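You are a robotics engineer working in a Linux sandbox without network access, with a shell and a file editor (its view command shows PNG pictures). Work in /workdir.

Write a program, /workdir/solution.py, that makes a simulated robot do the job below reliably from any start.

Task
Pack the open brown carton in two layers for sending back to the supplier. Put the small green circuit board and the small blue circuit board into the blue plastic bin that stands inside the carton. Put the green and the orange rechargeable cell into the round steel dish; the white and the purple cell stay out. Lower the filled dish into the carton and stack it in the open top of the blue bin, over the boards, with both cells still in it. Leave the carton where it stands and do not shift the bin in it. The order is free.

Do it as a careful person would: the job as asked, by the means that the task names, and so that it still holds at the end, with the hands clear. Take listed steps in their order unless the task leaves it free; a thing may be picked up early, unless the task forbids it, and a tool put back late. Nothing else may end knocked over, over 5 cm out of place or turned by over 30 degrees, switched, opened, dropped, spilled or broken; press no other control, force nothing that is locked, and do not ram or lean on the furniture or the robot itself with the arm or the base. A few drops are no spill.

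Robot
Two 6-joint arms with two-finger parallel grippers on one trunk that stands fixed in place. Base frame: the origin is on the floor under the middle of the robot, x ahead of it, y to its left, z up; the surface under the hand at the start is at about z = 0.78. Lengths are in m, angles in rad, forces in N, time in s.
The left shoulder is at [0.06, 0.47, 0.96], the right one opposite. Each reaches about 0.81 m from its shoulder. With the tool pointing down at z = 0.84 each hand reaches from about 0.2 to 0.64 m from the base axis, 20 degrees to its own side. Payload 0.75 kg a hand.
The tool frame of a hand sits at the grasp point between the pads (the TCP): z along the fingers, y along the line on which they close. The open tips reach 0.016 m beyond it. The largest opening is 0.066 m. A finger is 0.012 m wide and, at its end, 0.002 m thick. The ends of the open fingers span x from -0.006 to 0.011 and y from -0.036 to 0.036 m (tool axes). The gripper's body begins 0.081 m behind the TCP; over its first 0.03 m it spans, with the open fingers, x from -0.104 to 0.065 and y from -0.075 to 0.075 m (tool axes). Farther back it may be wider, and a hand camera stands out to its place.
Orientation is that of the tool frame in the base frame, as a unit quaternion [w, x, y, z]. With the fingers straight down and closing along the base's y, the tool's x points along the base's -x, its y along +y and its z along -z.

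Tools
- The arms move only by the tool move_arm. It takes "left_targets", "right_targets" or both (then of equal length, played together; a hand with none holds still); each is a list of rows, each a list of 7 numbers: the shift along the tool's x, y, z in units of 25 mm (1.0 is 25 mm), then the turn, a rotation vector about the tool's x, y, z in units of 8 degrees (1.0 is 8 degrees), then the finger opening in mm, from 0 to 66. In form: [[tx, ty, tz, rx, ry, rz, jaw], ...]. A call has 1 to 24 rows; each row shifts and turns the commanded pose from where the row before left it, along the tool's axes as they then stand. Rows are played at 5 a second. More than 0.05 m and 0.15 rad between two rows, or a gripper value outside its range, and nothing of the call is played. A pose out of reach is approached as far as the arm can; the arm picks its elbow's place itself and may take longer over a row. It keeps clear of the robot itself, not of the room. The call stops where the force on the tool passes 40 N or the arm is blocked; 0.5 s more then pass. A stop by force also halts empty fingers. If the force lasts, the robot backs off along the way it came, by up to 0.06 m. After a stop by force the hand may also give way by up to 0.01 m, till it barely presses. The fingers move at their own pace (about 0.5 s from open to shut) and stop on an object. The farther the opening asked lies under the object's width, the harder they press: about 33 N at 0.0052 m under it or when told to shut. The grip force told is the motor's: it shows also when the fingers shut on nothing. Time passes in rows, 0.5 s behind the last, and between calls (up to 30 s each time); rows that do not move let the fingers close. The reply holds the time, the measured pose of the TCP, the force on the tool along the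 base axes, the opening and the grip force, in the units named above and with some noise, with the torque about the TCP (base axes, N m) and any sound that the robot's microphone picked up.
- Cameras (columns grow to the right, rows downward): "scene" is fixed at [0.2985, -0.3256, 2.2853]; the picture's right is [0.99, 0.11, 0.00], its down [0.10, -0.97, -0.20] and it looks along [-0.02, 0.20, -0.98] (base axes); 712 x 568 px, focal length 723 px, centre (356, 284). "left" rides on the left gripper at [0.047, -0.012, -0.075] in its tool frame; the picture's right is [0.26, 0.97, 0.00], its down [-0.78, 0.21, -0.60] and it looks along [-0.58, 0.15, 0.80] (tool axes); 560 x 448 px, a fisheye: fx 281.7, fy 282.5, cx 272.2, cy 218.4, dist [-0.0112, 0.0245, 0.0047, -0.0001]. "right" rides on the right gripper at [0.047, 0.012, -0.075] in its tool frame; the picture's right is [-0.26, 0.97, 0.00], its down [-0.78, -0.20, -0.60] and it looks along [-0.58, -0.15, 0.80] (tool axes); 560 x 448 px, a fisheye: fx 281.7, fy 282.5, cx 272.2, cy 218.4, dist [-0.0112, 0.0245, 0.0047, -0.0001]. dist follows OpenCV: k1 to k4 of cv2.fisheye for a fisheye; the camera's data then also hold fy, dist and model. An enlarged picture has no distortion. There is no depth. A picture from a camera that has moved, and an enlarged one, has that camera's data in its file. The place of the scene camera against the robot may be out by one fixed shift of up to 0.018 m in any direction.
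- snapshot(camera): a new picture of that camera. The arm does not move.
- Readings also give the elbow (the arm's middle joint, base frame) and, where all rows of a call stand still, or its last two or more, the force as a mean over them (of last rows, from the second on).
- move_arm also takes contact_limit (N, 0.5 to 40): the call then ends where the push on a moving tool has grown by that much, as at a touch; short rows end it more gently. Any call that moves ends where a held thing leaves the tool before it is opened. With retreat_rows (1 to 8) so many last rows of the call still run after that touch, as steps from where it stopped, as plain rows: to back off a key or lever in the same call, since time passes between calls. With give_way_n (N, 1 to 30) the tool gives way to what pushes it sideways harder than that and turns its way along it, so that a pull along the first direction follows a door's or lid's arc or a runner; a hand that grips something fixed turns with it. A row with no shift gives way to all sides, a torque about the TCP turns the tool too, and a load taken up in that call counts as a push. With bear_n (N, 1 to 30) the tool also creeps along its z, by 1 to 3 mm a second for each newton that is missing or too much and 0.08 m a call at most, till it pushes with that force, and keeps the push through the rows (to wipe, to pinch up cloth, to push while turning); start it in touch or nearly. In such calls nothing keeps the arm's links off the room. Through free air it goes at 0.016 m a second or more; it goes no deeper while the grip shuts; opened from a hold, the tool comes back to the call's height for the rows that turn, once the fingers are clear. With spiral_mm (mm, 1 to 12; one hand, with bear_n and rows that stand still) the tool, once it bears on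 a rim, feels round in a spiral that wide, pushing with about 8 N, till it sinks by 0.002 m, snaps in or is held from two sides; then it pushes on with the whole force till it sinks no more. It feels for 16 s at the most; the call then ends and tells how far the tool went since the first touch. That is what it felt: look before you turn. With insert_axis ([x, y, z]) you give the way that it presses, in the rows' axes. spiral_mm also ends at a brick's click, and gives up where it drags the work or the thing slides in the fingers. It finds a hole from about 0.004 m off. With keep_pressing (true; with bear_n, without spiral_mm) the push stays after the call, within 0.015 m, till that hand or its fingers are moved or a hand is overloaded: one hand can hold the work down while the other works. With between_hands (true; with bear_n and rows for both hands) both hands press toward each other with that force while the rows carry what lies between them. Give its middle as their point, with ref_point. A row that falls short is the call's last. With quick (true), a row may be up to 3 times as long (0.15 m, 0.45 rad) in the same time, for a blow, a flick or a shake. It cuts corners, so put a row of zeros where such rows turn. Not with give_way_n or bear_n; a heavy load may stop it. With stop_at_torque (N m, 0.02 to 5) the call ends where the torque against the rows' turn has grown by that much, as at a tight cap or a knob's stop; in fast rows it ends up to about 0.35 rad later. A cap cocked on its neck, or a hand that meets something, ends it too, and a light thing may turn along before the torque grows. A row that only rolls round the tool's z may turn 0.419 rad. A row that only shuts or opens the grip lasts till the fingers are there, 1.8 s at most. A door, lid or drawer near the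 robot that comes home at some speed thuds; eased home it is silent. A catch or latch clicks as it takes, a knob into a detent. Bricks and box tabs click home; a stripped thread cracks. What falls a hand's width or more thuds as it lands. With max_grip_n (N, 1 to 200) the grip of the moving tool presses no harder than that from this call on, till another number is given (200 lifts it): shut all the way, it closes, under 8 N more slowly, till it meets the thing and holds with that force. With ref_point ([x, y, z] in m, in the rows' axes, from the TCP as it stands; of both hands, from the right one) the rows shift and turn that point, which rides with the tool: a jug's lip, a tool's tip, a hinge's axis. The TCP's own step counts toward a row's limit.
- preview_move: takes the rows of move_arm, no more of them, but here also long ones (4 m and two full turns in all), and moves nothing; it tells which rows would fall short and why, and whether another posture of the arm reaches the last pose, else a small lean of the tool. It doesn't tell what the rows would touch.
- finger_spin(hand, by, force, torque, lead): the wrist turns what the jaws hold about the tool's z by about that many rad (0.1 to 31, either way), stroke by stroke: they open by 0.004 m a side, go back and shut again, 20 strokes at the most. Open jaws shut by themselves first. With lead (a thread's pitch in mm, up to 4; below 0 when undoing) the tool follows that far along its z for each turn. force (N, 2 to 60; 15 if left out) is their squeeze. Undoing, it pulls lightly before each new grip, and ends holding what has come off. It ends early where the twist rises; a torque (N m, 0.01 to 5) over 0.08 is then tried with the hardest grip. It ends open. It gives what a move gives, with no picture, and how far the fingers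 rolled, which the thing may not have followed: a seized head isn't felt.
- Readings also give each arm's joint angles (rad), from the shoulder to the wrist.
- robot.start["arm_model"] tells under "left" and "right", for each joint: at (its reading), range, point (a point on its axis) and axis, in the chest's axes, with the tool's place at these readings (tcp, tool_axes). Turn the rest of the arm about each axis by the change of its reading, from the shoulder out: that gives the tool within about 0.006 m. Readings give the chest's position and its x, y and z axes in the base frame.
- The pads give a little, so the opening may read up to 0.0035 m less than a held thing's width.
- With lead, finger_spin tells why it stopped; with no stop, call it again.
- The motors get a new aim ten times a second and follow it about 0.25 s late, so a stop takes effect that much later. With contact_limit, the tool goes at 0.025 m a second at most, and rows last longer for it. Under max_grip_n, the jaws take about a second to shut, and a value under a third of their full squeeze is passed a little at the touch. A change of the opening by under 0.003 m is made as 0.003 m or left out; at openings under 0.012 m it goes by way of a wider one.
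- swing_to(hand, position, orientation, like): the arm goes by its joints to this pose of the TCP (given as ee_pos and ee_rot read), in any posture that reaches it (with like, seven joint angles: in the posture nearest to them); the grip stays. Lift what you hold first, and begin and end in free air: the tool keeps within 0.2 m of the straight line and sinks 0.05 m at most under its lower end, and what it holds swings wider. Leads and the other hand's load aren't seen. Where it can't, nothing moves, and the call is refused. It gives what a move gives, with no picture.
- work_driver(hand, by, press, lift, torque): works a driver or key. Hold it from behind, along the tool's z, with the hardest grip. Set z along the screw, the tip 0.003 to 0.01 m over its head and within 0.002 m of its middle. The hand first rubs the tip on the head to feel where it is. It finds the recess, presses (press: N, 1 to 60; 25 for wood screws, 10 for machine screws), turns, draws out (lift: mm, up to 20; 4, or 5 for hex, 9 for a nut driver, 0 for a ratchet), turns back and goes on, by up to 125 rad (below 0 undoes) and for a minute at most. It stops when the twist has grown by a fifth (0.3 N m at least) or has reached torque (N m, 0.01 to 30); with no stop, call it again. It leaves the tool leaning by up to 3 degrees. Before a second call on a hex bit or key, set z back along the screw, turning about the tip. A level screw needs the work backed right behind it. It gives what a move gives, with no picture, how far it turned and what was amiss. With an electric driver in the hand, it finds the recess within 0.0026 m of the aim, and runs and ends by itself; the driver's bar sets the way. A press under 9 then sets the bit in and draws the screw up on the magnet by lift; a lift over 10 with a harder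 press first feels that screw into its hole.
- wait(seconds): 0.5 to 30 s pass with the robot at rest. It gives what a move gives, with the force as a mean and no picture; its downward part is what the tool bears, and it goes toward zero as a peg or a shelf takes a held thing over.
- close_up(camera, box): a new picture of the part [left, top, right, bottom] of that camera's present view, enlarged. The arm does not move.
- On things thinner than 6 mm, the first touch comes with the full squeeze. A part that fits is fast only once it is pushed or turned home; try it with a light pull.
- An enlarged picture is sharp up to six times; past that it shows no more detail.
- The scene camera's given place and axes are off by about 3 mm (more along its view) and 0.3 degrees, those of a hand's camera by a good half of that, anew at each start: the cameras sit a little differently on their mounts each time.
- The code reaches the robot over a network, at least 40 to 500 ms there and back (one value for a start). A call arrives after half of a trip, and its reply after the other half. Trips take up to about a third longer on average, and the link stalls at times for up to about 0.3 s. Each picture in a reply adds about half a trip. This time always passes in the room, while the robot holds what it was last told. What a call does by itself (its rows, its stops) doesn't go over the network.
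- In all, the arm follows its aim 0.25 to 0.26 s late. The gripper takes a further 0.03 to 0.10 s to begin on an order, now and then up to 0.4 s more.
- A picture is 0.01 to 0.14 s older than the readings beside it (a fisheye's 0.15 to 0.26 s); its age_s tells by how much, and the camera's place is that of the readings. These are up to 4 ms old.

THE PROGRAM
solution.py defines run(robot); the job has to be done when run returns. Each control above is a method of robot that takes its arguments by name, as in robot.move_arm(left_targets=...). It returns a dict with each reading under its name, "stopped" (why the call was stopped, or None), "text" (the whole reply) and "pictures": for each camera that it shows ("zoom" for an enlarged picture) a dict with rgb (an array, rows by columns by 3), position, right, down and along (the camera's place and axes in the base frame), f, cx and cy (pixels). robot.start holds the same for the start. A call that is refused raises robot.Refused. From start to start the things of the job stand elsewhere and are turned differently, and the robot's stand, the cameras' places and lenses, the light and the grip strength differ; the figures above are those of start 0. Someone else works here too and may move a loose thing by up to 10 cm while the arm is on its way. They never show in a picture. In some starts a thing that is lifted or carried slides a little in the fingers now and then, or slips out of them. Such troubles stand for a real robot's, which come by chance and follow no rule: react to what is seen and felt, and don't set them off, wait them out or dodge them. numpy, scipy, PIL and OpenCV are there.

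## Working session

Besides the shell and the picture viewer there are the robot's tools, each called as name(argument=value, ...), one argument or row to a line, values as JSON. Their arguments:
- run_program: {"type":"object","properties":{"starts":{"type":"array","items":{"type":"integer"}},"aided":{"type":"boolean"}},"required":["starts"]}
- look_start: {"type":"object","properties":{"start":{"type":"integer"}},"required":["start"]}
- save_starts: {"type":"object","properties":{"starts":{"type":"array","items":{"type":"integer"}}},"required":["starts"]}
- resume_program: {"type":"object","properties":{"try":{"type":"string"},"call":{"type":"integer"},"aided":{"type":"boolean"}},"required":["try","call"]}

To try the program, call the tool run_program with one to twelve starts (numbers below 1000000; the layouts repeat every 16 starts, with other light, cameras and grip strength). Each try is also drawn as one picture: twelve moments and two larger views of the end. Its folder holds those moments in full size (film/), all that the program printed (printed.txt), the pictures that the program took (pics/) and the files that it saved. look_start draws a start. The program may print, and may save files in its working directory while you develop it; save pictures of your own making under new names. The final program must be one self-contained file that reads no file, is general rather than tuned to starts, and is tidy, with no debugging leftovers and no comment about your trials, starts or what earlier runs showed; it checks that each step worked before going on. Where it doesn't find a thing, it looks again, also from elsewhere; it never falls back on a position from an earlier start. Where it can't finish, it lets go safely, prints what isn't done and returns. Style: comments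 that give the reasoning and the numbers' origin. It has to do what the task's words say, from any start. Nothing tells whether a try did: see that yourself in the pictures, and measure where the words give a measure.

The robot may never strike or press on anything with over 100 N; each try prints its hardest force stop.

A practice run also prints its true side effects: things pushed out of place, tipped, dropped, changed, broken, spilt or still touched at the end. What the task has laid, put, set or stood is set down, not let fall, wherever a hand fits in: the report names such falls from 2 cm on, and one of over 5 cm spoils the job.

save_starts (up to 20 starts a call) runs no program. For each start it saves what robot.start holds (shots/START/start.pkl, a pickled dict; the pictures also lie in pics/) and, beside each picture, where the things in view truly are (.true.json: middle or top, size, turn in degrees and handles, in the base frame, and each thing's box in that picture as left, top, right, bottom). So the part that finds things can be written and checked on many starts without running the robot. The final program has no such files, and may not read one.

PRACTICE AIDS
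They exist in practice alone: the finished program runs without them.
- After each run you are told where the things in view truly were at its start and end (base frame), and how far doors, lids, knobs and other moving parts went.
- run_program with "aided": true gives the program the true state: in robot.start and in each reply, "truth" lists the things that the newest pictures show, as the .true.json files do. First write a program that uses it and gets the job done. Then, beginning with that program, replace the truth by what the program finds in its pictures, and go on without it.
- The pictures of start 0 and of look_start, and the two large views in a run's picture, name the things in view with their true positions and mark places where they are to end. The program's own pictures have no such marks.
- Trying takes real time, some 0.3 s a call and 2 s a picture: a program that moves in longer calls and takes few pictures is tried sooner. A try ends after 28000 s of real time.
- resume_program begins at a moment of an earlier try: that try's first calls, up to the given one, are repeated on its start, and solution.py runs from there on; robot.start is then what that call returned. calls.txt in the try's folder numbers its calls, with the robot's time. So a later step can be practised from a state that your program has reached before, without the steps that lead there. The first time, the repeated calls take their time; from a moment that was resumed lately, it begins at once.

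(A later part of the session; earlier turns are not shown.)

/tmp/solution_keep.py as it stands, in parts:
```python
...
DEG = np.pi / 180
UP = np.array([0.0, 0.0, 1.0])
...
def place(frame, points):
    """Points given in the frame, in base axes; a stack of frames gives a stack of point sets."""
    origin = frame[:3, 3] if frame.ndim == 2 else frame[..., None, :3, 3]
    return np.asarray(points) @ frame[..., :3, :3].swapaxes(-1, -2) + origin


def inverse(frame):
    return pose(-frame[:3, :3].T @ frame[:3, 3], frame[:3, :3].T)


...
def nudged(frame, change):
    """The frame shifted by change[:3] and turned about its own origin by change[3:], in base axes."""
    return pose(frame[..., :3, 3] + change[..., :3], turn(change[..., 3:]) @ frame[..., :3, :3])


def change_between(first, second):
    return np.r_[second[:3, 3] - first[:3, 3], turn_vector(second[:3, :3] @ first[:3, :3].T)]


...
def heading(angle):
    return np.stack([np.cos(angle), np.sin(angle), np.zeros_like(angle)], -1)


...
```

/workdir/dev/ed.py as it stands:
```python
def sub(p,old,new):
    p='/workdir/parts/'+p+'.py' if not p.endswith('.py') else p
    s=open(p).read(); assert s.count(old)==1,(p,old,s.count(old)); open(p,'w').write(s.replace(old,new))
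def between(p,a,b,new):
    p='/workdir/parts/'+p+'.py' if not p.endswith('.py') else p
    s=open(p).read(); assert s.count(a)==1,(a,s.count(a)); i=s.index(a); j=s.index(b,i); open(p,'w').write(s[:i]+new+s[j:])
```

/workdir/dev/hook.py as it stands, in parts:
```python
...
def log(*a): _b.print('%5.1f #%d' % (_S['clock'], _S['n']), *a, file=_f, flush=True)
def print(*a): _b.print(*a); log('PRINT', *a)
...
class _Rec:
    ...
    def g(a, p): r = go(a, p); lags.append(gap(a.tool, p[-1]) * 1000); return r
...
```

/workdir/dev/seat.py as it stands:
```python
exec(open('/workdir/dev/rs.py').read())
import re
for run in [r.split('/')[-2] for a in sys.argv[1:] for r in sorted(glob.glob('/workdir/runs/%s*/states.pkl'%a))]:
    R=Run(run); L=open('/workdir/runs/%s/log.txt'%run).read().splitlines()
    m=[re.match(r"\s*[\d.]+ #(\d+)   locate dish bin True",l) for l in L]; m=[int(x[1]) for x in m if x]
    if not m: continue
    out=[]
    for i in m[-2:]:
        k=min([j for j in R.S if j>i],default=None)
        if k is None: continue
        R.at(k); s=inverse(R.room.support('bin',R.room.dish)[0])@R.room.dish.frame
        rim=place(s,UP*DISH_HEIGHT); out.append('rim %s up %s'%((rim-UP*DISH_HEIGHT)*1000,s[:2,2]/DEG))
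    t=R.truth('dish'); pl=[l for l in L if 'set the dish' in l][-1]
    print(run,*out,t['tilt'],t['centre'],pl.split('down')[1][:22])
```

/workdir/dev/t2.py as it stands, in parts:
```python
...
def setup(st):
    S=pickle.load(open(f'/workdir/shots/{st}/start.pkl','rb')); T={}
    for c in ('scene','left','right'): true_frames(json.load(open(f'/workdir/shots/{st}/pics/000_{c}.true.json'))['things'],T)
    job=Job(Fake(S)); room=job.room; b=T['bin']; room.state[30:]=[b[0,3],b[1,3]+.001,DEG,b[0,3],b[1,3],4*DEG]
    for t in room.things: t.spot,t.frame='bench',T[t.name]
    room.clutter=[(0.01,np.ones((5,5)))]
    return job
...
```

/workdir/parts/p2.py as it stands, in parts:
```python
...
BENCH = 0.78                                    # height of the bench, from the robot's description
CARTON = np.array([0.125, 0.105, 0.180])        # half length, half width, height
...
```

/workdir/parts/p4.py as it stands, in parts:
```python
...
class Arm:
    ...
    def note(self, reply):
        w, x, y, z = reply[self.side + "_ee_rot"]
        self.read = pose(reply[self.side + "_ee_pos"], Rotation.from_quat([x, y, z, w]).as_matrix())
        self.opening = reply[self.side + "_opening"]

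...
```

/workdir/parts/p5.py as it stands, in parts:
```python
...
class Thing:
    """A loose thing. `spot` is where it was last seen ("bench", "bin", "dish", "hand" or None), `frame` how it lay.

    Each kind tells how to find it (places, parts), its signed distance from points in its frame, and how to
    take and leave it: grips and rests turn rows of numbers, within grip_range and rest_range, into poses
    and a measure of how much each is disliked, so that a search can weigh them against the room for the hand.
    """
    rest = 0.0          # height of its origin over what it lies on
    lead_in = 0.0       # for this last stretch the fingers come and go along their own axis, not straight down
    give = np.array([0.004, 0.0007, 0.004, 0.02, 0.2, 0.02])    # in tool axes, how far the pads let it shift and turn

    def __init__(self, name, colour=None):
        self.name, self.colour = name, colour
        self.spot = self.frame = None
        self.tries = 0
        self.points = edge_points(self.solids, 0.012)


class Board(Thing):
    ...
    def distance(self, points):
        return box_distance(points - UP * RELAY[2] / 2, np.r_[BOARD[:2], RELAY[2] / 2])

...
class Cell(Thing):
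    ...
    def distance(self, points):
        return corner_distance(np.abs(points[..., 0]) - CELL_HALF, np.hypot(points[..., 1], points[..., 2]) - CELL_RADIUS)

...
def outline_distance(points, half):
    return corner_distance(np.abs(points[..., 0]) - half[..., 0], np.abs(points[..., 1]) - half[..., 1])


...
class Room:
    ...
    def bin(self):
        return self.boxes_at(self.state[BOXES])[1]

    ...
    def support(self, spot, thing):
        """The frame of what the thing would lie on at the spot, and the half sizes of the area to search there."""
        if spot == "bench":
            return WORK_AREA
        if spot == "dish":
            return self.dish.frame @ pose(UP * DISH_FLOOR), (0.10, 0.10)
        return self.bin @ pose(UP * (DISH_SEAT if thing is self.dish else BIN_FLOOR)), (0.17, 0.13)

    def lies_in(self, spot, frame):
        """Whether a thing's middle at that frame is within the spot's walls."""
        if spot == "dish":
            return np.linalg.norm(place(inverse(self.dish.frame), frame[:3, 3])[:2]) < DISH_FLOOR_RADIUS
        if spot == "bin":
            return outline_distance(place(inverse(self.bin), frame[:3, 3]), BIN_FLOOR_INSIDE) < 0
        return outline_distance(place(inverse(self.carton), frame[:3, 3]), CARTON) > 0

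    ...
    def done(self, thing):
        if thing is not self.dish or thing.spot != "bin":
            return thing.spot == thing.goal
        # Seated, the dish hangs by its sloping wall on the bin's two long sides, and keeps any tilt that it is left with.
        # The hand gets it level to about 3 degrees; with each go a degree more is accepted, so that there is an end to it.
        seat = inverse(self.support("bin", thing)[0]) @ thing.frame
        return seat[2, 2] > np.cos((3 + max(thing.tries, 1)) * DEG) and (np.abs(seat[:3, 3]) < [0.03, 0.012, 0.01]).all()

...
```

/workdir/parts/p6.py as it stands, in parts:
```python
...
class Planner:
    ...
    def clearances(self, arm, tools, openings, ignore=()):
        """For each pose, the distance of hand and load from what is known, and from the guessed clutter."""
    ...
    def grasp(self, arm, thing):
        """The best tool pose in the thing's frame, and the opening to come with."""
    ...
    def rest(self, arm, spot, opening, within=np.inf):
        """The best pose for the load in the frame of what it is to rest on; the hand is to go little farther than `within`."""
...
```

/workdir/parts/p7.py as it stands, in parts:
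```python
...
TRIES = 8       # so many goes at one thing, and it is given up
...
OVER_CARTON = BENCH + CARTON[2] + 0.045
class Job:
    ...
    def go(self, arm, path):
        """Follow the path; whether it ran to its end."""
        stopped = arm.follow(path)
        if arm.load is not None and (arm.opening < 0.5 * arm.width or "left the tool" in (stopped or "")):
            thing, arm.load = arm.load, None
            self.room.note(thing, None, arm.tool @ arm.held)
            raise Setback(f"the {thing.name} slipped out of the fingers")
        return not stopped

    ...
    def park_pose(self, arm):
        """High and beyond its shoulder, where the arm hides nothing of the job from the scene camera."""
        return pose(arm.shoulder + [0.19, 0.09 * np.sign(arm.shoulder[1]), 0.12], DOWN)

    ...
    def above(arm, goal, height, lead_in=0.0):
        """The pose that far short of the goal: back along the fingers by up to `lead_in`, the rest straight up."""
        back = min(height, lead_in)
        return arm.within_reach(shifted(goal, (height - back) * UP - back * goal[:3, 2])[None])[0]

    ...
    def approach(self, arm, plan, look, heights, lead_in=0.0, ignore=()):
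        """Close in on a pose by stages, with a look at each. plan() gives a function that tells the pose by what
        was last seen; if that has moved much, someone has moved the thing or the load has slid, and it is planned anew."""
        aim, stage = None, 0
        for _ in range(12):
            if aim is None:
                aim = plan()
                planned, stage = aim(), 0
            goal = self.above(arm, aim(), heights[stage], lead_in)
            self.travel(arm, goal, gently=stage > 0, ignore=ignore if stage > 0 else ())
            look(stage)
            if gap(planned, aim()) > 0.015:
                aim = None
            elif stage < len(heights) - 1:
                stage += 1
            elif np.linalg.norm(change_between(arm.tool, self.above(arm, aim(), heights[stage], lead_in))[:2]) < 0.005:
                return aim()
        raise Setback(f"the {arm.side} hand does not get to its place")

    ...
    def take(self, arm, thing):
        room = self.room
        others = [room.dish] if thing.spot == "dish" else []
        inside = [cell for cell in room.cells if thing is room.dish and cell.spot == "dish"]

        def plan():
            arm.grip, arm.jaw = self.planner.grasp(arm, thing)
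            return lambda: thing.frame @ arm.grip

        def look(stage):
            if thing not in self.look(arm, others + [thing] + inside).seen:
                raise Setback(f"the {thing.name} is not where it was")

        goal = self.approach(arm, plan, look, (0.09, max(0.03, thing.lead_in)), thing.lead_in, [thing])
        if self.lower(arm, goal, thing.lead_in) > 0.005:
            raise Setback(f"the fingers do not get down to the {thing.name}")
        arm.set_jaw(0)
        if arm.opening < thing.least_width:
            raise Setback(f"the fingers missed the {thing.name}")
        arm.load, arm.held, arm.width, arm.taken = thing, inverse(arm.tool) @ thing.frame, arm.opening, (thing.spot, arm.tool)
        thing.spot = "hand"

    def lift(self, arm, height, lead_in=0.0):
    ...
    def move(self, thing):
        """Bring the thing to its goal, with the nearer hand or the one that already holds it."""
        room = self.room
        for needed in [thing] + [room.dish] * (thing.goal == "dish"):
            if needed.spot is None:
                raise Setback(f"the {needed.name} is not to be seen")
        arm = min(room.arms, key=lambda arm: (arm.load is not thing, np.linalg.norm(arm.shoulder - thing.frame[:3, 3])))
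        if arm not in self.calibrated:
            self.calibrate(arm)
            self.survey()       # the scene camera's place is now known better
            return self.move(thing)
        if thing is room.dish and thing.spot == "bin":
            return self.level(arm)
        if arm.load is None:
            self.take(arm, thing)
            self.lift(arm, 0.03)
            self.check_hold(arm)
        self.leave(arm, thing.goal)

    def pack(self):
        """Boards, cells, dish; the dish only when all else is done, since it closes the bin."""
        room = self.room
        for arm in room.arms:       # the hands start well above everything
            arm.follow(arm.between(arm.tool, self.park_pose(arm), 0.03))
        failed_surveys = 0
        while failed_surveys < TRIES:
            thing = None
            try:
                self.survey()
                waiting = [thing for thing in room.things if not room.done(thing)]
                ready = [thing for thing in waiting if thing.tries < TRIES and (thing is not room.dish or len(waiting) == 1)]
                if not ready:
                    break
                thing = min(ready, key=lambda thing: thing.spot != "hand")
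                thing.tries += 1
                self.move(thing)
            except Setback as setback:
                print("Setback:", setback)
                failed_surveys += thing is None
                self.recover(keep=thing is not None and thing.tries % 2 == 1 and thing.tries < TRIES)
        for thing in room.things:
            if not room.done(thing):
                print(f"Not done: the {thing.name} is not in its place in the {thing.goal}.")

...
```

run_program(
  starts=[100,101,102,103,104,105,106,107],
  aided=true,
)

```text
start 100: the program ran to its end; ended at 378 s after 257 calls; force stops 0; side effects: none; picture: runs/028_start100/film.png
truly, at the start (base frame, m): green relay board middle [0.41, 0.256, 0.791], turned -5.0 degrees; repair bin middle [0.34, 0.049, 0.846], turned -86.0 degrees; burnt blue relay board middle [0.379, 0.356, 0.791], turned 165.0 degrees; green rechargeable cell middle [0.458, -0.244, 0.787], turned 167.0 degrees; screw dish top [0.283, -0.19, 0.794], turned -92.0 degrees; orange rechargeable cell middle [0.367, -0.307, 0.787], turned -60.0 degrees; steel parts dish middle [0.283, -0.19, 0.801], turned -92.0 degrees; open carton middle [0.34, 0.05, 0.87], turned -3.0 degrees; large blue capacitor middle [0.53, 0.22, 0.822], turned -90.0 degrees; power transistor middle [0.507, 0.07, 0.782], turned -90.0 degrees; yellow capacitor discharger middle [0.541, 0.135, 0.788], turned -90.0 degrees; power transistor middle [0.537, 0.07, 0.782], turned -90.0 degrees; fresh carbon filter cassette middle [0.55, -0.02, 0.787], turned -90.0 degrees; power transistor middle [0.567, 0.07, 0.782], turned -90.0 degrees
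truly, at the end (base frame, m): green relay board middle [0.293, 0.036, 0.799], turned -89.0 degrees; repair bin middle [0.34, 0.049, 0.846], turned -86.0 degrees; burnt blue relay board middle [0.385, 0.065, 0.799], turned 95.0 degrees; green rechargeable cell middle [0.379, 0.063, 0.894], turned 147.0 degrees; screw dish top [0.343, 0.048, 0.889], turned 97.0 degrees; orange rechargeable cell middle [0.356, 0.099, 0.894], turned -106.0 degrees; steel parts dish middle [0.344, 0.049, 0.896], turned 97.0 degrees; flux brush middle [0.495, -0.403, 0.784], turned -90.0 degrees; soldering iron stand middle [0.575, 0.54, 0.808], turned -90.0 degrees
truly, parts that move: test fan rotor turns from 0 (shut) to 360 (open) degrees: 0 at the start, 0 to 0 on the way, 0 at the end; preheater dial turns from 0 (shut) to 140 (open) degrees: 0 at the start, 0 to 0 on the way, 0 at the end; charger spring contact slides from 0 (shut) to 4 (open) mm: -0 at the start, -0 to -0 on the way, -0 at the end

start 101: the program ran to its end; ended at 369 s after 229 calls; force stops 0; side effects: none; picture: runs/028_start101/film.png
truly, at the start (base frame, m): green relay board middle [0.278, 0.4, 0.791], turned -101.0 degrees; repair bin middle [0.34, 0.049, 0.846], turned -86.0 degrees; burnt blue relay board middle [0.441, 0.394, 0.791], turned 42.0 degrees; green rechargeable cell middle [0.399, -0.202, 0.787], turned 10.0 degrees; screw dish top [0.264, -0.28, 0.794], turned -177.0 degrees; orange rechargeable cell middle [0.384, -0.131, 0.787], turned 97.0 degrees; steel parts dish middle [0.264, -0.28, 0.801], turned -177.0 degrees; open carton middle [0.34, 0.05, 0.87], turned -3.0 degrees; large blue capacitor middle [0.53, 0.22, 0.822], turned -90.0 degrees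; power transistor middle [0.506, 0.07, 0.782], turned -90.0 degrees; yellow capacitor discharger middle [0.541, 0.135, 0.788], turned -90.0 degrees; power transistor middle [0.536, 0.07, 0.782], turned -90.0 degrees; fresh carbon filter cassette middle [0.55, -0.02, 0.787], turned -90.0 degrees; power transistor middle [0.566, 0.07, 0.782], turned -90.0 degrees
truly, at the end (base frame, m): green relay board middle [0.298, 0.034, 0.799], turned -86.0 degrees; repair bin middle [0.34, 0.049, 0.846], turned -86.0 degrees; burnt blue relay board middle [0.385, 0.059, 0.799], turned 97.0 degrees; green rechargeable cell middle [0.319, 0.097, 0.89], turned 108.0 degrees; screw dish top [0.337, 0.048, 0.884], turned -22.0 degrees; orange rechargeable cell middle [0.328, 0.085, 0.891], turned 107.0 degrees; steel parts dish middle [0.337, 0.048, 0.891], turned -22.0 degrees; red probe lead middle [0.337, 0.734, 0.787]; black probe lead middle [0.36, 0.761, 0.79]; flux brush middle [0.495, -0.403, 0.784], turned -90.0 degrees; soldering iron stand middle [0.575, 0.54, 0.808], turned -90.0 degrees; soldering iron middle [0.586, 0.54, 0.823], turned -90.0 degrees
truly, parts that move: test fan rotor turns from 0 (shut) to 360 (open) degrees: 0 at the start, 0 to 0 on the way, 0 at the end; soldering temperature dial turns from 0 (shut) to 180 (open) degrees: 0 at the start, 0 to 0 on the way, 0 at the end; soldering station switch slides from 0 (shut) to 12 (open) mm: -0 at the start, -0 to -0 on the way, -0 at the end; power supply switch slides from 0 (shut) to 12 (open) mm: -0 at the start, -0 to -0 on the way, -0 at the end; preheater dial turns from 0 (shut) to 140 (open) degrees: 0 at the start, 0 to 0 on the way, 0 at the end

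start 102: the program ran to its end; ended at 407 s after 288 calls; force stops 0; side effects: none; picture: runs/028_start102/film.png
truly, at the start (base frame, m): green relay board middle [0.263, 0.269, 0.791], turned -144.0 degrees; repair bin middle [0.34, -0.001, 0.846], turned -86.0 degrees; burnt blue relay board middle [0.407, 0.25, 0.791], turned -7.0 degrees; green rechargeable cell middle [0.435, -0.282, 0.787], turned 140.0 degrees; screw dish top [0.279, -0.241, 0.794], turned -175.0 degrees; orange rechargeable cell middle [0.397, -0.21, 0.787], turned 170.0 degrees; steel parts dish middle [0.279, -0.241, 0.801], turned -175.0 degrees; open carton middle [0.34, 0.0, 0.87], turned -3.0 degrees; large blue capacitor middle [0.53, 0.17, 0.822], turned -90.0 degrees; power transistor middle [0.507, 0.02, 0.782], turned -90.0 degrees; yellow capacitor discharger middle [0.541, 0.085, 0.788], turned -90.0 degrees; power transistor middle [0.537, 0.02, 0.782], turned -90.0 degrees; fresh carbon filter cassette middle [0.55, -0.07, 0.787], turned -90.0 degrees; power transistor middle [0.567, 0.02, 0.782], turned -90.0 degrees; white rechargeable cell middle [0.58, -0.29, 0.787], turned -90.0 degrees; purple rechargeable cell middle [0.58, -0.33, 0.787], turned -90.0 degrees
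truly, at the end (base frame, m): green relay board middle [0.294, -0.018, 0.799], turned -87.0 degrees; repair bin middle [0.34, -0.002, 0.846], turned -86.0 degrees; burnt blue relay board middle [0.388, 0.015, 0.799], turned 97.0 degrees; green rechargeable cell middle [0.385, -0.025, 0.894], turned -34.0 degrees; screw dish top [0.344, -0.003, 0.889], turned 12.0 degrees; orange rechargeable cell middle [0.369, -0.02, 0.895], turned -53.0 degrees; steel parts dish middle [0.345, -0.003, 0.896], turned 12.0 degrees; flux brush middle [0.495, -0.453, 0.784], turned -90.0 degrees; soldering iron stand middle [0.575, 0.49, 0.808], turned -90.0 degrees; soldering iron middle [0.586, 0.49, 0.823], turned -90.0 degrees
truly, parts that move: multimeter dial turns from 0 (shut) to 120 (open) degrees: 0 at the start, 0 to 0 on the way, 0 at the end; test fan rotor turns from 0 (shut) to 360 (open) degrees: 0 at the start, 0 to 0 on the way, 0 at the end; multimeter light button slides from 0 (shut) to 2 (open) mm: -0 at the start, -0 to -0 on the way, -0 at the end; preheater dial turns from 0 (shut) to 140 (open) degrees: 0 at the start, 0 to 0 on the way, 0 at the end; charger spring contact slides from 0 (shut) to 4 (open) mm: -0 at the start, -0 to -0 on the way, -0 at the end

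start 103: the program ran to its end; ended at 382 s after 259 calls; force stops 0; side effects: none; picture: runs/028_start103/film.png
truly, at the start (base frame, m): green relay board middle [0.291, 0.317, 0.791], turned -152.0 degrees; repair bin middle [0.34, 0.049, 0.846], turned -86.0 degrees; burnt blue relay board middle [0.428, 0.307, 0.791], turned 2.0 degrees; green rechargeable cell middle [0.443, -0.242, 0.787], turned 97.0 degrees; screw dish top [0.295, -0.283, 0.794], turned 55.0 degrees; orange rechargeable cell middle [0.334, -0.141, 0.787], turned 57.0 degrees; steel parts dish middle [0.295, -0.283, 0.801], turned 55.0 degrees; open carton middle [0.34, 0.05, 0.87], turned -3.0 degrees; power transistor middle [0.506, 0.07, 0.782], turned -90.0 degrees; large blue capacitor middle [0.53, 0.22, 0.822], turned -90.0 degrees; yellow capacitor discharger middle [0.541, 0.135, 0.788], turned -90.0 degrees; power transistor middle [0.536, 0.07, 0.782], turned -90.0 degrees; fresh carbon filter cassette middle [0.55, -0.02, 0.787], turned -90.0 degrees; power transistor middle [0.566, 0.07, 0.782], turned -90.0 degrees
truly, at the end (base frame, m): green relay board middle [0.381, 0.069, 0.799], turned 95.0 degrees; repair bin middle [0.34, 0.05, 0.846], turned -86.0 degrees; burnt blue relay board middle [0.294, 0.031, 0.799], turned -83.0 degrees; green rechargeable cell middle [0.38, 0.071, 0.893], turned -113.0 degrees; screw dish top [0.344, 0.05, 0.888], turned 165.0 degrees; orange rechargeable cell middle [0.372, 0.093, 0.893], turned 61.0 degrees; steel parts dish middle [0.344, 0.05, 0.895], turned 165.0 degrees; red probe lead middle [0.337, 0.734, 0.787]; black probe lead middle [0.36, 0.761, 0.79]; flux brush middle [0.495, -0.403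, 0.784], turned -90.0 degrees; soldering iron stand middle [0.575, 0.54, 0.808], turned -90.0 degrees; soldering iron middle [0.586, 0.54, 0.823], turned -90.0 degrees
truly, parts that move: test fan rotor turns from 0 (shut) to 360 (open) degrees: 0 at the start, 0 to 0 on the way, 0 at the end; preheater dial turns from 0 (shut) to 140 (open) degrees: 0 at the start, 0 to 0 on the way, 0 at the end

start 104: the program ran to its end; ended at 340 s after 227 calls; force stops 0; side effects: none; picture: runs/028_start104/film.png
truly, at the start (base frame, m): green relay board middle [0.364, 0.327, 0.791], turned 123.0 degrees; repair bin middle [0.34, -0.001, 0.846], turned -86.0 degrees; burnt blue relay board middle [0.409, 0.183, 0.791], turned -15.0 degrees; green rechargeable cell middle [0.45, -0.225, 0.787], turned -73.0 degrees; screw dish top [0.285, -0.306, 0.794], turned 95.0 degrees; orange rechargeable cell middle [0.388, -0.165, 0.787], turned 109.0 degrees; steel parts dish middle [0.285, -0.306, 0.801], turned 95.0 degrees; open carton middle [0.34, 0.0, 0.87], turned -3.0 degrees; large blue capacitor middle [0.53, 0.17, 0.822], turned -90.0 degrees; power transistor middle [0.507, 0.02, 0.782], turned -90.0 degrees; yellow capacitor discharger middle [0.541, 0.085, 0.788], turned -90.0 degrees; power transistor middle [0.537, 0.02, 0.782], turned -90.0 degrees; fresh carbon filter cassette middle [0.55, -0.07, 0.787], turned -90.0 degrees; power transistor middle [0.567, 0.02, 0.782], turned -90.0 degrees
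truly, at the end (base frame, m): green relay board middle [0.298, -0.015, 0.799], turned -86.0 degrees; repair bin middle [0.34, -0.001, 0.846], turned -86.0 degrees; burnt blue relay board middle [0.383, 0.015, 0.799], turned 94.0 degrees; green rechargeable cell middle [0.323, -0.03, 0.896], turned 59.0 degrees; screw dish top [0.341, 0.001, 0.89], turned -161.0 degrees; orange rechargeable cell middle [0.311, -0.04, 0.896], turned 50.0 degrees; steel parts dish middle [0.342, 0.001, 0.897], turned -161.0 degrees; red probe lead middle [0.337, 0.684, 0.787]; black probe lead middle [0.36, 0.711, 0.79]; flux brush middle [0.495, -0.453, 0.784], turned -90.0 degrees; soldering iron stand middle [0.575, 0.49, 0.808], turned -90.0 degrees; red test probe middle [0.569, 0.695, 0.785], turned -90.0 degrees; black test probe middle [0.569, 0.725, 0.785], turned -90.0 degrees; soldering iron middle [0.586, 0.49, 0.823], turned -90.0 degrees
truly, parts that move: multimeter dial turns from 0 (shut) to 120 (open) degrees: 0 at the start, 0 to 0 on the way, 0 at the end; test fan rotor turns from 0 (shut) to 360 (open) degrees: 0 at the start, 0 to 0 on the way, 0 at the end; multimeter light button slides from 0 (shut) to 2 (open) mm: -0 at the start, -0 to -0 on the way, -0 at the end; preheater dial turns from 0 (shut) to 140 (open) degrees: 0 at the start, 0 to 0 on the way, 0 at the end

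start 105: the program ran to its end; ended at 368 s after 271 calls; force stops 0; side effects: none; picture: runs/028_start105/film.png
truly, at the start (base frame, m): green relay board middle [0.238, 0.39, 0.791], turned 12.0 degrees; repair bin middle [0.34, 0.049, 0.846], turned -86.0 degrees; burnt blue relay board middle [0.393, 0.351, 0.791], turned -74.0 degrees; green rechargeable cell middle [0.407, -0.152, 0.787], turned 20.0 degrees; screw dish top [0.291, -0.303, 0.794], turned -180.0 degrees; orange rechargeable cell middle [0.331, -0.179, 0.787], turned -141.0 degrees; steel parts dish middle [0.291, -0.303, 0.801], turned -180.0 degrees; open carton middle [0.34, 0.05, 0.87], turned -3.0 degrees; large blue capacitor middle [0.53, 0.22, 0.822], turned -90.0 degrees; fresh carbon filter cassette middle [0.55, -0.02, 0.787], turned -90.0 degrees; power transistor middle [0.507, 0.07, 0.782], turned -90.0 degrees; yellow capacitor discharger middle [0.541, 0.135, 0.788], turned -90.0 degrees
truly, at the end (base frame, m): green relay board middle [0.297, 0.032, 0.799], turned -86.0 degrees; repair bin middle [0.34, 0.049, 0.846], turned -86.0 degrees; burnt blue relay board middle [0.385, 0.061, 0.799], turned 91.0 degrees; green rechargeable cell middle [0.384, 0.061, 0.894], turned -133.0 degrees; screw dish top [0.343, 0.048, 0.889], turned -83.0 degrees; orange rechargeable cell middle [0.379, 0.086, 0.894], turned -134.0 degrees; steel parts dish middle [0.343, 0.048, 0.896], turned -83.0 degrees; red probe lead middle [0.337, 0.734, 0.787]; black probe lead middle [0.36, 0.761, 0.79]; flux brush middle [0.495, -0.403, 0.784], turned -90.0 degrees; soldering iron stand middle [0.575, 0.54, 0.808], turned -90.0 degrees
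truly, parts that move: test fan rotor turns from 0 (shut) to 360 (open) degrees: 0 at the start, 0 to 0 on the way, 0 at the end; preheater dial turns from 0 (shut) to 140 (open) degrees: 0 at the start, 0 to 0 on the way, 0 at the end
Setback: the green board is not where it was

start 106: the program ran to its end; ended at 357 s after 257 calls; force stops 0; side effects: none; picture: runs/028_start106/film.png
truly, at the start (base frame, m): green relay board middle [0.311, 0.305, 0.791], turned 174.0 degrees; repair bin middle [0.39, 0.049, 0.846], turned -86.0 degrees; burnt blue relay board middle [0.457, 0.335, 0.791], turned -28.0 degrees; green rechargeable cell middle [0.46, -0.163, 0.787], turned -3.0 degrees; screw dish top [0.323, -0.183, 0.794], turned -178.0 degrees; orange rechargeable cell middle [0.445, -0.322, 0.787], turned -108.0 degrees; steel parts dish middle [0.323, -0.183, 0.801], turned -178.0 degrees; open carton middle [0.39, 0.05, 0.87], turned -3.0 degrees; large blue capacitor middle [0.58, 0.22, 0.822], turned -90.0 degrees; power transistor middle [0.556, 0.07, 0.782], turned -90.0 degrees; fresh carbon filter cassette middle [0.6, -0.02, 0.787], turned -90.0 degrees; yellow capacitor discharger middle [0.591, 0.135, 0.788], turned -90.0 degrees; white rechargeable cell middle [0.63, -0.24, 0.787], turned -90.0 degrees
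truly, at the end (base frame, m): green relay board middle [0.343, 0.035, 0.799], turned -86.0 degrees; repair bin middle [0.39, 0.05, 0.846], turned -86.0 degrees; burnt blue relay board middle [0.431, 0.065, 0.799], turned 95.0 degrees; green rechargeable cell middle [0.421, 0.066, 0.894], turned -54.0 degrees; screw dish top [0.389, 0.048, 0.889], turned 21.0 degrees; orange rechargeable cell middle [0.402, 0.098, 0.893], turned -108.0 degrees; steel parts dish middle [0.389, 0.048, 0.896], turned 21.0 degrees; flux brush middle [0.545, -0.403, 0.784], turned -90.0 degrees
truly, parts that move: test fan rotor turns from 0 (shut) to 360 (open) degrees: 0 at the start, 0 to 0 on the way, 0 at the end; preheater dial turns from 0 (shut) to 140 (open) degrees: 0 at the start, 0 to 0 on the way, 0 at the end

start 107: the program ran to its end; ended at 483 s after 310 calls; force stops 0; side effects: none; picture: runs/028_start107/film.png
truly, at the start (base frame, m): green relay board middle [0.327, 0.302, 0.791], turned -136.0 degrees; repair bin middle [0.34, -0.001, 0.846], turned -86.0 degrees; burnt blue relay board middle [0.451, 0.304, 0.791], turned 82.0 degrees; green rechargeable cell middle [0.395, -0.174, 0.787], turned 177.0 degrees; screw dish top [0.266, -0.252, 0.794], turned 15.0 degrees; orange rechargeable cell middle [0.458, -0.305, 0.787], turned 68.0 degrees; steel parts dish middle [0.266, -0.252, 0.801], turned 15.0 degrees; open carton middle [0.34, 0.0, 0.87], turned -3.0 degrees; large blue capacitor middle [0.53, 0.17, 0.822], turned -90.0 degrees; power transistor middle [0.506, 0.02, 0.782], turned -90.0 degrees; yellow capacitor discharger middle [0.541, 0.085, 0.788], turned -90.0 degrees; power transistor middle [0.536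, 0.02, 0.782], turned -90.0 degrees; power transistor middle [0.566, 0.02, 0.782], turned -90.0 degrees; fresh carbon filter cassette middle [0.55, -0.07, 0.787], turned -90.0 degrees
truly, at the end (base frame, m): green relay board middle [0.393, 0.016, 0.799], turned 92.0 degrees; repair bin middle [0.34, 0.0, 0.846], turned -86.0 degrees; burnt blue relay board middle [0.305, 0.008, 0.799], turned 95.0 degrees; green rechargeable cell middle [0.374, 0.023, 0.896], turned 155.0 degrees; screw dish top [0.343, 0.003, 0.89], turned -161.0 degrees; orange rechargeable cell middle [0.348, 0.004, 0.897], turned -30.0 degrees; steel parts dish middle [0.343, 0.002, 0.897], turned -161.0 degrees; red probe lead middle [0.337, 0.684, 0.787]; black probe lead middle [0.36, 0.711, 0.79]; flux brush middle [0.495, -0.453, 0.784], turned -90.0 degrees; soldering iron stand middle [0.575, 0.49, 0.808], turned -90.0 degrees; red test probe middle [0.569, 0.695, 0.785], turned -90.0 degrees; soldering iron middle [0.586, 0.49, 0.823], turned -90.0 degrees; black test probe middle [0.569, 0.725, 0.785], turned -90.0 degrees
truly, parts that move: multimeter dial turns from 0 (shut) to 120 (open) degrees: 0 at the start, 0 to 0 on the way, 0 at the end; test fan rotor turns from 0 (shut) to 360 (open) degrees: 0 at the start, 0 to 0 on the way, 0 at the end; multimeter light button slides from 0 (shut) to 2 (open) mm: -0 at the start, -0 to -0 on the way, -0 at the end; power supply switch slides from 0 (shut) to 12 (open) mm: -0 at the start, -0 to -0 on the way, -0 at the end; soldering temperature dial turns from 0 (shut) to 180 (open) degrees: 0 at the start, 0 to 0 on the way, 0 at the end; voltage dial turns from 0 (shut) to 180 (open) degrees: 0 at the start, 0 to 0 on the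 way, 0 at the end; preheater dial turns from 0 (shut) to 140 (open) degrees: 0 at the start, 0 to 0 on the way, 0 at the end
Setback: the right hand does not get to its place
```

```bash
cd /workdir; cat > dev/sum.sh <<'E'
#!/bin/bash
# brief log of a run
grep -e PRINT -e STOPPED -e lowered -e " plan " -e jaw -e ease -e creep -e False -e Error -e " load " $1/log.txt | grep -v -e "boxes False" -e " look " | sed -E "s/(\[('[0-9]+:[0-9.]+', ){2})('[0-9]+:[0-9.]+',? ?)+\]/\1..]/" | cut -c1-${2:-175}
E
for s in 100 101 102 103 104 105 106 107; do echo == $s; grep -e "locate dish bin True \['[23][0-9][0-9]:" runs/028_start$s/log.txt | sed -E 's/.*(tilt [0-9.]+) true.*(tilt [0-9]+).*/\1 \2/' | uniq | tr '\n' ';'; echo; grep -e "plan take the dish" -e "plan set the dish" runs/028_start$s/log.txt | sed -E 's/.*plan (take|set).*clear \[ ?([-0-9.]+).*/\1 \2/' | tr '\n' ';';  grep -c ease runs/028_start$s/log.txt; done; grep -B42 "does not get to" runs/028_start107/log.txt | grep -v boxes | sed -E "s/\[('[0-9]+:[0-9.]+',? ?)+\]//" | cut -c1-190
```

```text
== 100
tilt 7.8 tilt 8;tilt 2.7 tilt 3;
take 21.8;set 9.6;take 10.2;set 11.2;0
== 101
tilt 1.2 tilt 1;
take 23.1;set 8.5;0
== 102
tilt 4.3 tilt 5;tilt 7.8 tilt 9;tilt 2.8 tilt 4;
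take 24.3;set 8.3;320.9 #223 plan take the dish [293.8 -52.9 925.7] yaw 132 tilt 22.5 open 26 clear [  4.1 102.4] strain -0.13;set 8.7;361.6 #256 plan take the dish [281.7 -35.2 926.4] yaw -59 tilt 14.6 open 26 clear [  9.1 101.8] strain -0.68;set 9.9;1
== 103
tilt 7.0 tilt 7;tilt 3.2 tilt 3;
take 34.;set 9.1;take 9.5;set 11.5;0
== 104
tilt 3.5 tilt 4;
take 24.3;set 8.1;0
== 105
tilt 4.8 tilt 5;tilt 2.6 tilt 3;
take 38.9;set 9.4;326.2 #239 plan take the dish [283.4   3.4 927.6] yaw 125 tilt 16.3 open 26 clear [  7.5 110.9] strain -0.25;set 11.1;0
== 106
tilt 6.6 tilt 7;tilt 3.2 tilt 4;
take 22.2;set 8.3;take 10.;set 9.3;1
== 107
tilt 7.7 tilt 8;tilt 7.6 tilt 8;tilt 4.0 tilt 4;
take 23.1;set 9.3;take 9.7;take 7.2;set 11.1;0
402.9 #244 creep [2.3]
402.9 #245 look right [264.8 -41.4 960. ] yaw -55 tilt 14.8 open 26.5 off [ 0.2  0.4 -0.8  0.4  2.   0.7] []
402.9 #245   locate dish bin True  [325.5  -1.9 875.8] yaw 4 tilt 5.1 true [337.  -3. 897.] yaw -161.0 tilt 8 z [0.865, 0.929]
402.9 #245   locate green cell dish True  [356.3  18.7 893.6] yaw 61 tilt 5.0 true [366.  19. 892.] yaw 149.0 tilt 20 z [0.88, 0.904]
402.9 #245   locate orange cell dish True  [329.7   3.1 896.3] yaw 56 tilt 5.1 true [338.   0. 897.] yaw 50.0 tilt 89 z [0.887, 0.907]
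405.1 #246 creep [3.3]
405.1 #247 look right [258.3 -48.6 957.3] yaw -54 tilt 15.9 open 26.5 off [ 0.2  0.4 -0.8  0.4  2.   0.7] []
405.1 #247   locate dish bin True  [327.6  -0.  875.9] yaw 4 tilt 7.0 true [337.  -3. 897.] yaw -161.0 tilt 8 z [0.865, 0.929]
405.1 #247   locate green cell dish True  [356.9  18.5 892.8] yaw 61 tilt 6.9 true [366.  19. 892.] yaw 149.0 tilt 20 z [0.88, 0.904]
405.1 #247   locate orange cell dish True  [330.3   3.3 896.6] yaw 57 tilt 6.9 true [338.   0. 897.] yaw 50.0 tilt 89 z [0.887, 0.907]
407.2 #248 creep [1.1]
407.2 #249 look right [264.4 -41.3 959.8] yaw -55 tilt 14.5 open 26.5 off [ 0.2  0.5 -0.9  0.4  2.   0.6] []
407.2 #249   locate dish bin True  [326.5  -1.3 875.4] yaw 4 tilt 4.6 true [337.  -3. 897.] yaw -161.0 tilt 8 z [0.865, 0.929]
407.2 #249   locate green cell dish True  [357.3  19.4 893.4] yaw 61 tilt 4.6 true [366.  19. 892.] yaw 149.0 tilt 20 z [0.88, 0.904]
407.2 #249   locate orange cell dish True  [330.7   4.  895.9] yaw 57 tilt 4.6 true [338.   0. 897.] yaw 50.0 tilt 89 z [0.887, 0.907]
409.3 #250 creep [1.]
409.3 #251 look right [259.1 -45.6 956.6] yaw -54 tilt 16.3 open 26.5 off [ 0.2  0.5 -1.   0.4  2.   0.6] []
409.3 #251   locate dish bin True  [328.    0.6 875.9] yaw 4 tilt 7.0 true [337.  -3. 897.] yaw -161.0 tilt 8 z [0.865, 0.929]
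409.3 #251   locate green cell dish True  [357.3  19.  892.8] yaw 61 tilt 7.0 true [366.  19. 892.] yaw 149.0 tilt 20 z [0.88, 0.904]
409.3 #251   locate orange cell dish True  [330.7   3.8 896.6] yaw 57 tilt 6.9 true [338.   0. 897.] yaw 50.0 tilt 89 z [0.887, 0.907]
411.4 #252 creep [1.8]
411.4 #253 look right [265.5 -40.3 960.4] yaw -55 tilt 14.9 open 26.5 off [ 0.2  0.6 -1.1  0.4  2.   0.6] []
411.4 #253   locate dish bin True  [327.   -0.6 875.4] yaw 4 tilt 4.8 true [337.  -3. 897.] yaw -161.0 tilt 8 z [0.865, 0.929]
411.4 #253   locate green cell dish True  [357.9  20.3 893.3] yaw 62 tilt 4.8 true [366.  19. 892.] yaw 149.0 tilt 20 z [0.88, 0.904]
411.4 #253   locate orange cell dish True  [331.2   4.5 896. ] yaw 57 tilt 4.8 true [338.   0. 897.] yaw 50.0 tilt 89 z [0.887, 0.907]
413.5 #254 creep [1.8]
413.5 #255 look right [259.2 -45.4 956.6] yaw -55 tilt 16.0 open 26.5 off [ 0.2  0.6 -1.1  0.4  2.   0.5] []
413.5 #255   locate dish bin True  [328.5   1.2 876. ] yaw 4 tilt 7.0 true [337.  -3. 897.] yaw -161.0 tilt 8 z [0.865, 0.929]
413.5 #255   locate green cell dish True  [357.8  19.8 892.8] yaw 61 tilt 6.9 true [366.  19. 892.] yaw 149.0 tilt 20 z [0.88, 0.904]
413.5 #255   locate orange cell dish True  [331.    4.  896.7] yaw 57 tilt 6.9 true [338.   0. 897.] yaw 50.0 tilt 89 z [0.887, 0.907]
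415.6 #256 creep [2.7]
415.6 #257 look right [266.2 -39.1 958.9] yaw -55 tilt 14.8 open 26.5 off [ 0.1  0.7 -1.2  0.4  2.1  0.5] []
415.6 #257   locate dish bin True  [327.6  -0.  875.4] yaw 4 tilt 4.9 true [337.  -3. 897.] yaw -161.0 tilt 8 z [0.865, 0.929]
415.6 #257   locate green cell dish True  [358.4  20.9 893.3] yaw 62 tilt 4.8 true [366.  19. 892.] yaw 149.0 tilt 20 z [0.88, 0.904]
415.6 #257   locate orange cell dish True  [331.7   5.2 895.9] yaw 57 tilt 4.9 true [338.   0. 897.] yaw 50.0 tilt 89 z [0.887, 0.907]
415.6 #257 PRINT Setback: the right hand does not get to its place
```

```bash
cd /workdir && sed -n '/#223 plan take/,/#256 plan/p' runs/028_start102/log.txt | grep -v -e boxes -e "board" | sed -E "s/(\[('[0-9]+:[0-9.]+', ){2})('[0-9]+:[0-9.]+',? ?)+\]/\1..]/" | cut -c1-190; grep -B12 -A3 ease runs/028_start106/log.txt | grep -v boxes| sed -E "s/(\[('[0-9]+:[0-9.]+', ){2})('[0-9]+:[0-9.]+',? ?)+\]/\1..]/" | cut -c1-190; python dev/seat.py 028 | cut -c1-150
```

```text
320.9 #223 plan take the dish [293.8 -52.9 925.7] yaw 132 tilt 22.5 open 26 clear [  4.1 102.4] strain -0.13
333.0 #225 look left [284.7 -53.8 996.8] yaw 132 tilt 24.1 open 26.0 off [-0.1 -0.1  0.1  1.7  0.2 -0.2] []
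333.0 #225   locate dish bin True ['139:0.94'] [339.9  -0.3 875.7] yaw 4 tilt 4.9 true [339.  -3. 896.] yaw 13.0 tilt 5 z [0.867, 0.926]
333.0 #225   locate green cell dish True ['28:0.50', '27:0.81', ..] [335.2  41.9 894.9] yaw 35 tilt 4.9 true [334.  39. 895.] yaw -60.0 tilt 45 z [0.882, 0.907]
333.0 #225   locate orange cell dish True ['30:0.97'] [305.1  35.8 897.3] yaw 48 tilt 4.9 true [303.  33. 897.] yaw 139.0 tilt 165 z [0.886, 0.908]
337.7 #228 creep [4.2 1.9 0.9]
337.7 #229 look left [282.2 -53.2 955.9] yaw 132 tilt 22.3 open 26.0 off [-0.1 -0.1  0.1  1.7  0.2 -0.2] []
337.7 #229   locate dish bin True ['150:0.33', '127:0.39', ..] [340.   -0.2 875.6] yaw 4 tilt 5.0 true [339.  -3. 896.] yaw 13.0 tilt 5 z [0.867, 0.926]
337.7 #229   locate green cell dish True ['31:0.71', '31:0.74', ..] [335.2  41.9 894.8] yaw 36 tilt 4.9 true [334.  39. 895.] yaw -60.0 tilt 45 z [0.882, 0.907]
337.7 #229   locate orange cell dish True ['32:0.88'] [305.5  36.5 897.2] yaw 48 tilt 5.0 true [303.  33. 897.] yaw 139.0 tilt 165 z [0.886, 0.908]
340.8 #231 creep [1.3 4.9]
342.0 #232 creep [2.3]
344.0 #234 ease
344.0 #234 lowered [ 1.4  0.5 -0. ] [-6.7, 22.0, -3.1]
345.6 #235 jaw 0 0.0027
347.0 #237 look left [295.9 -53.7 936.5] yaw 133 tilt 21.7 open 2.7 off [-0.1 -0.1  0.1  1.7  0.2 -0.2] []
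347.0 #237   load True ['120:0.58', '113:0.89', ..] held [15.7 52.8 66.2] [344.7  -4.8 885.2] yaw 6 tilt 5.6 true [343.  -8. 906.] yaw 8.0 tilt 6 z [0.876, 0.936]
347.0 #237 plan set the dish down [295.5 -50.5 929.3] yaw 135 tilt 23.4 open 14 clear [ 8.7 65.5] strain -0.13
349.2 #238 creep [2.2]
350.2 #239 creep [0.9]
351.6 #240 creep [2.2]
351.6 #240 lowered [-0.3  1.3 -1.6] [-4.3, 11.7, -3.9]
354.1 #241 jaw 0.0135 0.0134
361.6 #246   locate dish bin True ['328:0.92'] [340.1  -0.5 874.3] yaw 4 tilt 7.8 true [340.  -4. 894.] yaw 8.0 tilt 9 z [0.861, 0.927]
361.6 #247   locate green cell dish True ['52:0.38', '52:0.38', ..] [380.  -24.4 890.2] yaw 37 tilt 7.8 true [377. -28. 888.] yaw -35.0 tilt 70 z [0.876, 0.9]
361.6 #248   locate orange cell dish True ['52:1.00'] [364.2 -18.5 892.4] yaw 39 tilt 7.8 true [361. -22. 891.] yaw -59.0 tilt 51 z [0.878, 0.904]
361.6 #256 plan take the dish [281.7 -35.2 926.4] yaw -59 tilt 14.6 open 26 clear [  9.1 101.8] strain -0.68
188.9 #128 plan set the green cell down [ 327.  -179.3  812.1] yaw -143 tilt 0.6 open 24 clear [36.8 25.5] strain -0.46
196.3 #131 look right [ 327.1 -181.4  893.2] yaw -143 tilt 0.9 open 13.0 off [ 0.5  0.1 -0.3 -1.8  0.8  0.5] []
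196.3 #131   load True ['32:0.72', '30:0.93'] held [ 3.3 -0.7  8.8] [ 324.9 -183.8  884.3] yaw 37 tilt 0.9 true [ 325. -183.  883.] yaw 127.0 tilt 0 z [0.876, 0.89]
196.3 #131   locate dish bench True ['110:0.86'] [ 323.3 -184.5  779.9] yaw 0 tilt 0.1 true [ 323. -183.  801.] yaw -178.0 tilt 0 z [0.78, 0.822]
201.2 #134 creep [1.2 0.5 1.2]
201.2 #135 look right [ 325.8 -181.   835.7] yaw -143 tilt 1.8 open 13.0 off [ 0.4  0.1 -0.4 -1.8  1.   0.5] []
201.2 #135   load True ['32:0.88', '31:0.90'] held [ 3.6 -1.   8.2] [ 323.7 -183.8  827.4] yaw 37 tilt 0.2 true [ 324. -183.  825.] yaw 127.0 tilt 1 z [0.817, 0.832]
201.2 #135   locate dish bench True ['124:0.94'] [ 323.1 -183.9  780. ] yaw 0 tilt 0.1 true [ 323. -183.  801.] yaw -178.0 tilt 0 z [0.78, 0.822]
202.9 #136 creep [1.1]
204.1 #137 creep [2.5]
206.0 #139 ease
206.0 #139 lowered [ 0.6 -0.1  2.3] [-0.4, -1.4, 14.1]
208.4 #140 jaw 0.024 0.024
211.9 #143 look right [ 324.9 -181.1  898.9] yaw -143 tilt 1.7 open 24.0 off [ 0.5  0.1 -0.3 -1.8  1.   0.5] False
028_start100 rim [-1.9 -0.3  1.1] up [6.9 2.8] rim [ 6.1 -0.7  4.5] up [2.6 1. ] 3 [0.344, 0.049, 0.896]  [285.9   5.1 925.3] y
028_start101 rim [-3.2 -0.6 -3.3] up [-1.   0.6] rim [-2.8 -1.  -0.4] up [-0.6  1. ] 1 [0.337, 0.048, 0.891]  [277.   10.8 917.8] y
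028_start102 rim [ 2.1 -0.6 -1.1] up [ 8.4 -0.6] rim [6.1 1.2 2.7] up [2.6 1. ] 4 [0.345, -0.003, 0.896]  [286.8 -36.7 925.4] y
028_start103 rim [-2.  -0.8  1.7] up [6.2 3.5] rim [7.1 0.3 3.8] up [3.1 1. ] 3 [0.344, 0.05, 0.895]  [286.7   9.1 926.1] y
028_start104 rim [2.3 0.5 2.2] up [ 2.4 -2.9] rim [3.4 0.2 3.7] up [ 2.4 -2.5] 4 [0.342, 0.001, 0.897]  [280.2  34.5 918.6] y
028_start105 rim [-0.3 -0.5  1.7] up [4.7 2.7] rim [ 5.  -0.3  4.4] up [2.  1.7] 3 [0.343, 0.048, 0.896]  [287.8   5.4 925.5] y
028_start106 rim [-0.7 -0.5  1.7] up [6.2 2.6] rim [ 1.2 -0.1  4.3] up [2.4 2.1] 4 [0.389, 0.048, 0.896]  [336.9   2.6 920.9] y
028_start107 rim [-1.4 -0.8  1.7] up [6.2 3.1] rim [4.9 1.4 4.2] up [ 2.9 -2.8] 4 [0.343, 0.002, 0.897]  [276.1  41.4 925.5] y
```

```bash
cd /workdir && python - <<'E'
exec(open('dev/ed.py').read())
sub('p5','''        self.spot = self.frame = None
''','''        self.spot = self.frame = self.arm = None
''')
sub('p5','''`frame` how it lay.
''','''`frame` how it lay,
    and `arm` the one that took it last.
''')
sub('p5','''The hand gets it level to about 3 degrees; with each go a degree more is accepted, so that there is an end to it.''','''The hand gets it level to 3 or 4 degrees; with each go a degree more is accepted, so that there is an end to it.''')
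sub('p5','np.cos((3 + max(thing.tries, 1)) * DEG)','np.cos((4 + thing.tries) * DEG)')
sub('p7','''        thing.spot = "hand"
''','''        thing.spot, thing.arm = "hand", arm
''')
sub('p7','''        arm = min(room.arms, key=lambda arm: (arm.load is not thing, np.linalg.norm(arm.shoulder - thing.frame[:3, 3])))
''','''        nearer = min(room.arms, key=lambda arm: np.linalg.norm(arm.shoulder - thing.frame[:3, 3]))
        arm = nearer if thing.spot == "bench" else thing.arm or nearer
''')
sub('p7','''with the nearer hand or the one that already holds it.''','''with the nearer hand or the one that has begun on it.''')
sub('p7','''            thing, arm.load = arm.load, None
            self.room.note(thing, None, arm.tool @ arm.held)
''','''            thing, arm.load, frame = arm.load, None, arm.tool @ arm.held
            in_bin = thing in self.room.boards and self.room.lies_in("bin", frame)      # unless it turns up elsewhere
            self.room.note(thing, "bin" if in_bin else None, frame)
''')
sub('p7','''        for _ in range(12):
            if aim is None:''','''        for looks in range(12):
            if aim is None:''')
sub('p7','''            elif np.linalg.norm(change_between(arm.tool, self.above(arm, aim(), heights[stage], lead_in))[:2]) < 0.005:
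                return aim()
''','''            else:       # the last stretch makes good 5 mm, and more where further looks bring the hand no nearer
                aside = change_between(arm.tool, self.above(arm, aim(), heights[stage], lead_in))[:2]
                if np.linalg.norm(aside) < 0.005 + 0.001 * max(looks - len(heights), 0):
                    return aim()
''')
sub('p7','''the dish only when all else is done, since it closes the bin."""''','''the dish last, since it closes the bin."""''')
sub('p7','''                waiting = [thing for thing in room.things if not room.done(thing)]
                ready = [thing for thing in waiting if thing.tries < TRIES and (thing is not room.dish or len(waiting) == 1)]
                if not ready:
                    break
                thing = min(ready, key=lambda thing: thing.spot != "hand")
''','''                waiting = [thing for thing in room.things if thing.tries < TRIES and not room.done(thing)]
                if not waiting:
                    break
                thing = min(waiting, key=lambda thing: thing.spot != "hand")
''')
E
cat > dev/t3.py <<'E'
"""planner with one thing moved at random"""
exec(open('/workdir/dev/t2.py').read().split("if __name__")[0])
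import multiprocessing as mp, warnings; warnings.simplefilter('ignore')
def free(room,t,f,m):
    pts=place(f,t.points); 
    if outline_distance(place(inverse(room.carton),pts),CARTON).min()<m: return False
    for o in room.things:
        if o is not t and (np.linalg.norm((o.frame-f)[:2,3])<0.03 or o.distance(place(inverse(o.frame),pts*[1,1,0]+UP*(BENCH+(0.04 if o is room.dish else .007)))).min()<m or t.distance(place(inverse(f),place(o.frame,o.points)*[1,1,0]+UP*(BENCH+(0.04 if t is room.dish else .007)))).min()<m): return False
    return pts[:,0].min()>0.17
def one(seed):
    rnd=np.random.default_rng(seed); job=setup(seed%16); room=job.room; P=job.planner; t=room.things[rnd.integers(5)]
    for _ in range(200):
        d=heading(np.array(rnd.uniform(0,2*np.pi)))*rnd.uniform(.03,.10); f=nudged(t.frame,np.r_[d,0,0,rnd.uniform(-.5,.5)])
        if free(room,t,f,0.005): break
    t.frame=f; wall=outline_distance(place(inverse(room.carton),f[:3,3]),CARTON)
    arm=min(room.arms,key=lambda arm: np.linalg.norm(arm.shoulder-f[:3,3])); arm.read=job.park_pose(arm); st='grasp'
    def way(goal,ig=()): arm.read=P.way(arm,goal,0.01,ig)[-1]
    try:
        grip,arm.jaw=P.grasp(arm,t); g=t.frame@grip; st='way1'; c=P.clearances(arm,g[None],arm.jaw,[t])[0][0]
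        way(job.above(arm,g,.09,t.lead_in)); way(job.above(arm,g,max(.03,t.lead_in),t.lead_in),[t])
        arm.load,arm.held,arm.width=t,inverse(grip),{'b':.025,'c':.05 if arm.jaw>.06 else .014,'d':.003}[t.name.split()[-1][0]]; t.spot='hand'; arm.jaw=arm.width; st='rest'
        sup=room.support(t.goal,t)[0]; rest=P.rest(arm,t.goal,arm.width+.011); g2=sup@rest@grip; st='way2'; c2=P.clearances(arm,g2[None],arm.width+.011)[0][0]
        way(job.above(arm,g2,0.08 if t.goal=='dish' else OVER_CARTON-sup[2,3])); way(job.above(arm,g2,.025))
        return seed,t.name,'ok',wall,f[:2,3],c,c2,rest[2,3],np.arccos(-g[2,2])/DEG
    except Setback as e: return seed,t.name,st,wall,f[:2,3],0,0,0,0 if st=='grasp' else np.arccos(-g[2,2])/DEG
if __name__=='__main__':
    with mp.Pool() as p: O=p.map(one,range(int(sys.argv[1]),int(sys.argv[2])),1)
    print(len(O),'fail',sum(o[2]!='ok' for o in O))
    for o in O:
        if o[2]!='ok' or min(o[5:7])<0.004 or ('board' in o[1] and o[7]>0.024): print(*o[:3],'wall %.0f'%(o[3]*1000),o[4]*1000,'c %.0f %.0f z %.0f lean %.0f'%(o[5]*1000,o[6]*1000,o[7]*1000,o[8]))
E
time python dev/t3.py 0 400
```

```text
Traceback (most recent call last):
  File "/workdir/dev/t3.py", line 2, in <module>
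    exec(open('/workdir/dev/t2.py').read().split("if __name__")[0])
    ~~~~^^^^^^^^^^^^^^^^^^^^^^^^^^^^^^^^^^^^^^^^^^^^^^^^^^^^^^^^^^^
  File "<string>", line 1
    exec(open('/workdir/dev/t1.py').read().split("
                                                 ^
SyntaxError: unterminated string literal (detected at line 1)

real	0m0.035s
user	0m0.031s
sys	0m0.003s
```

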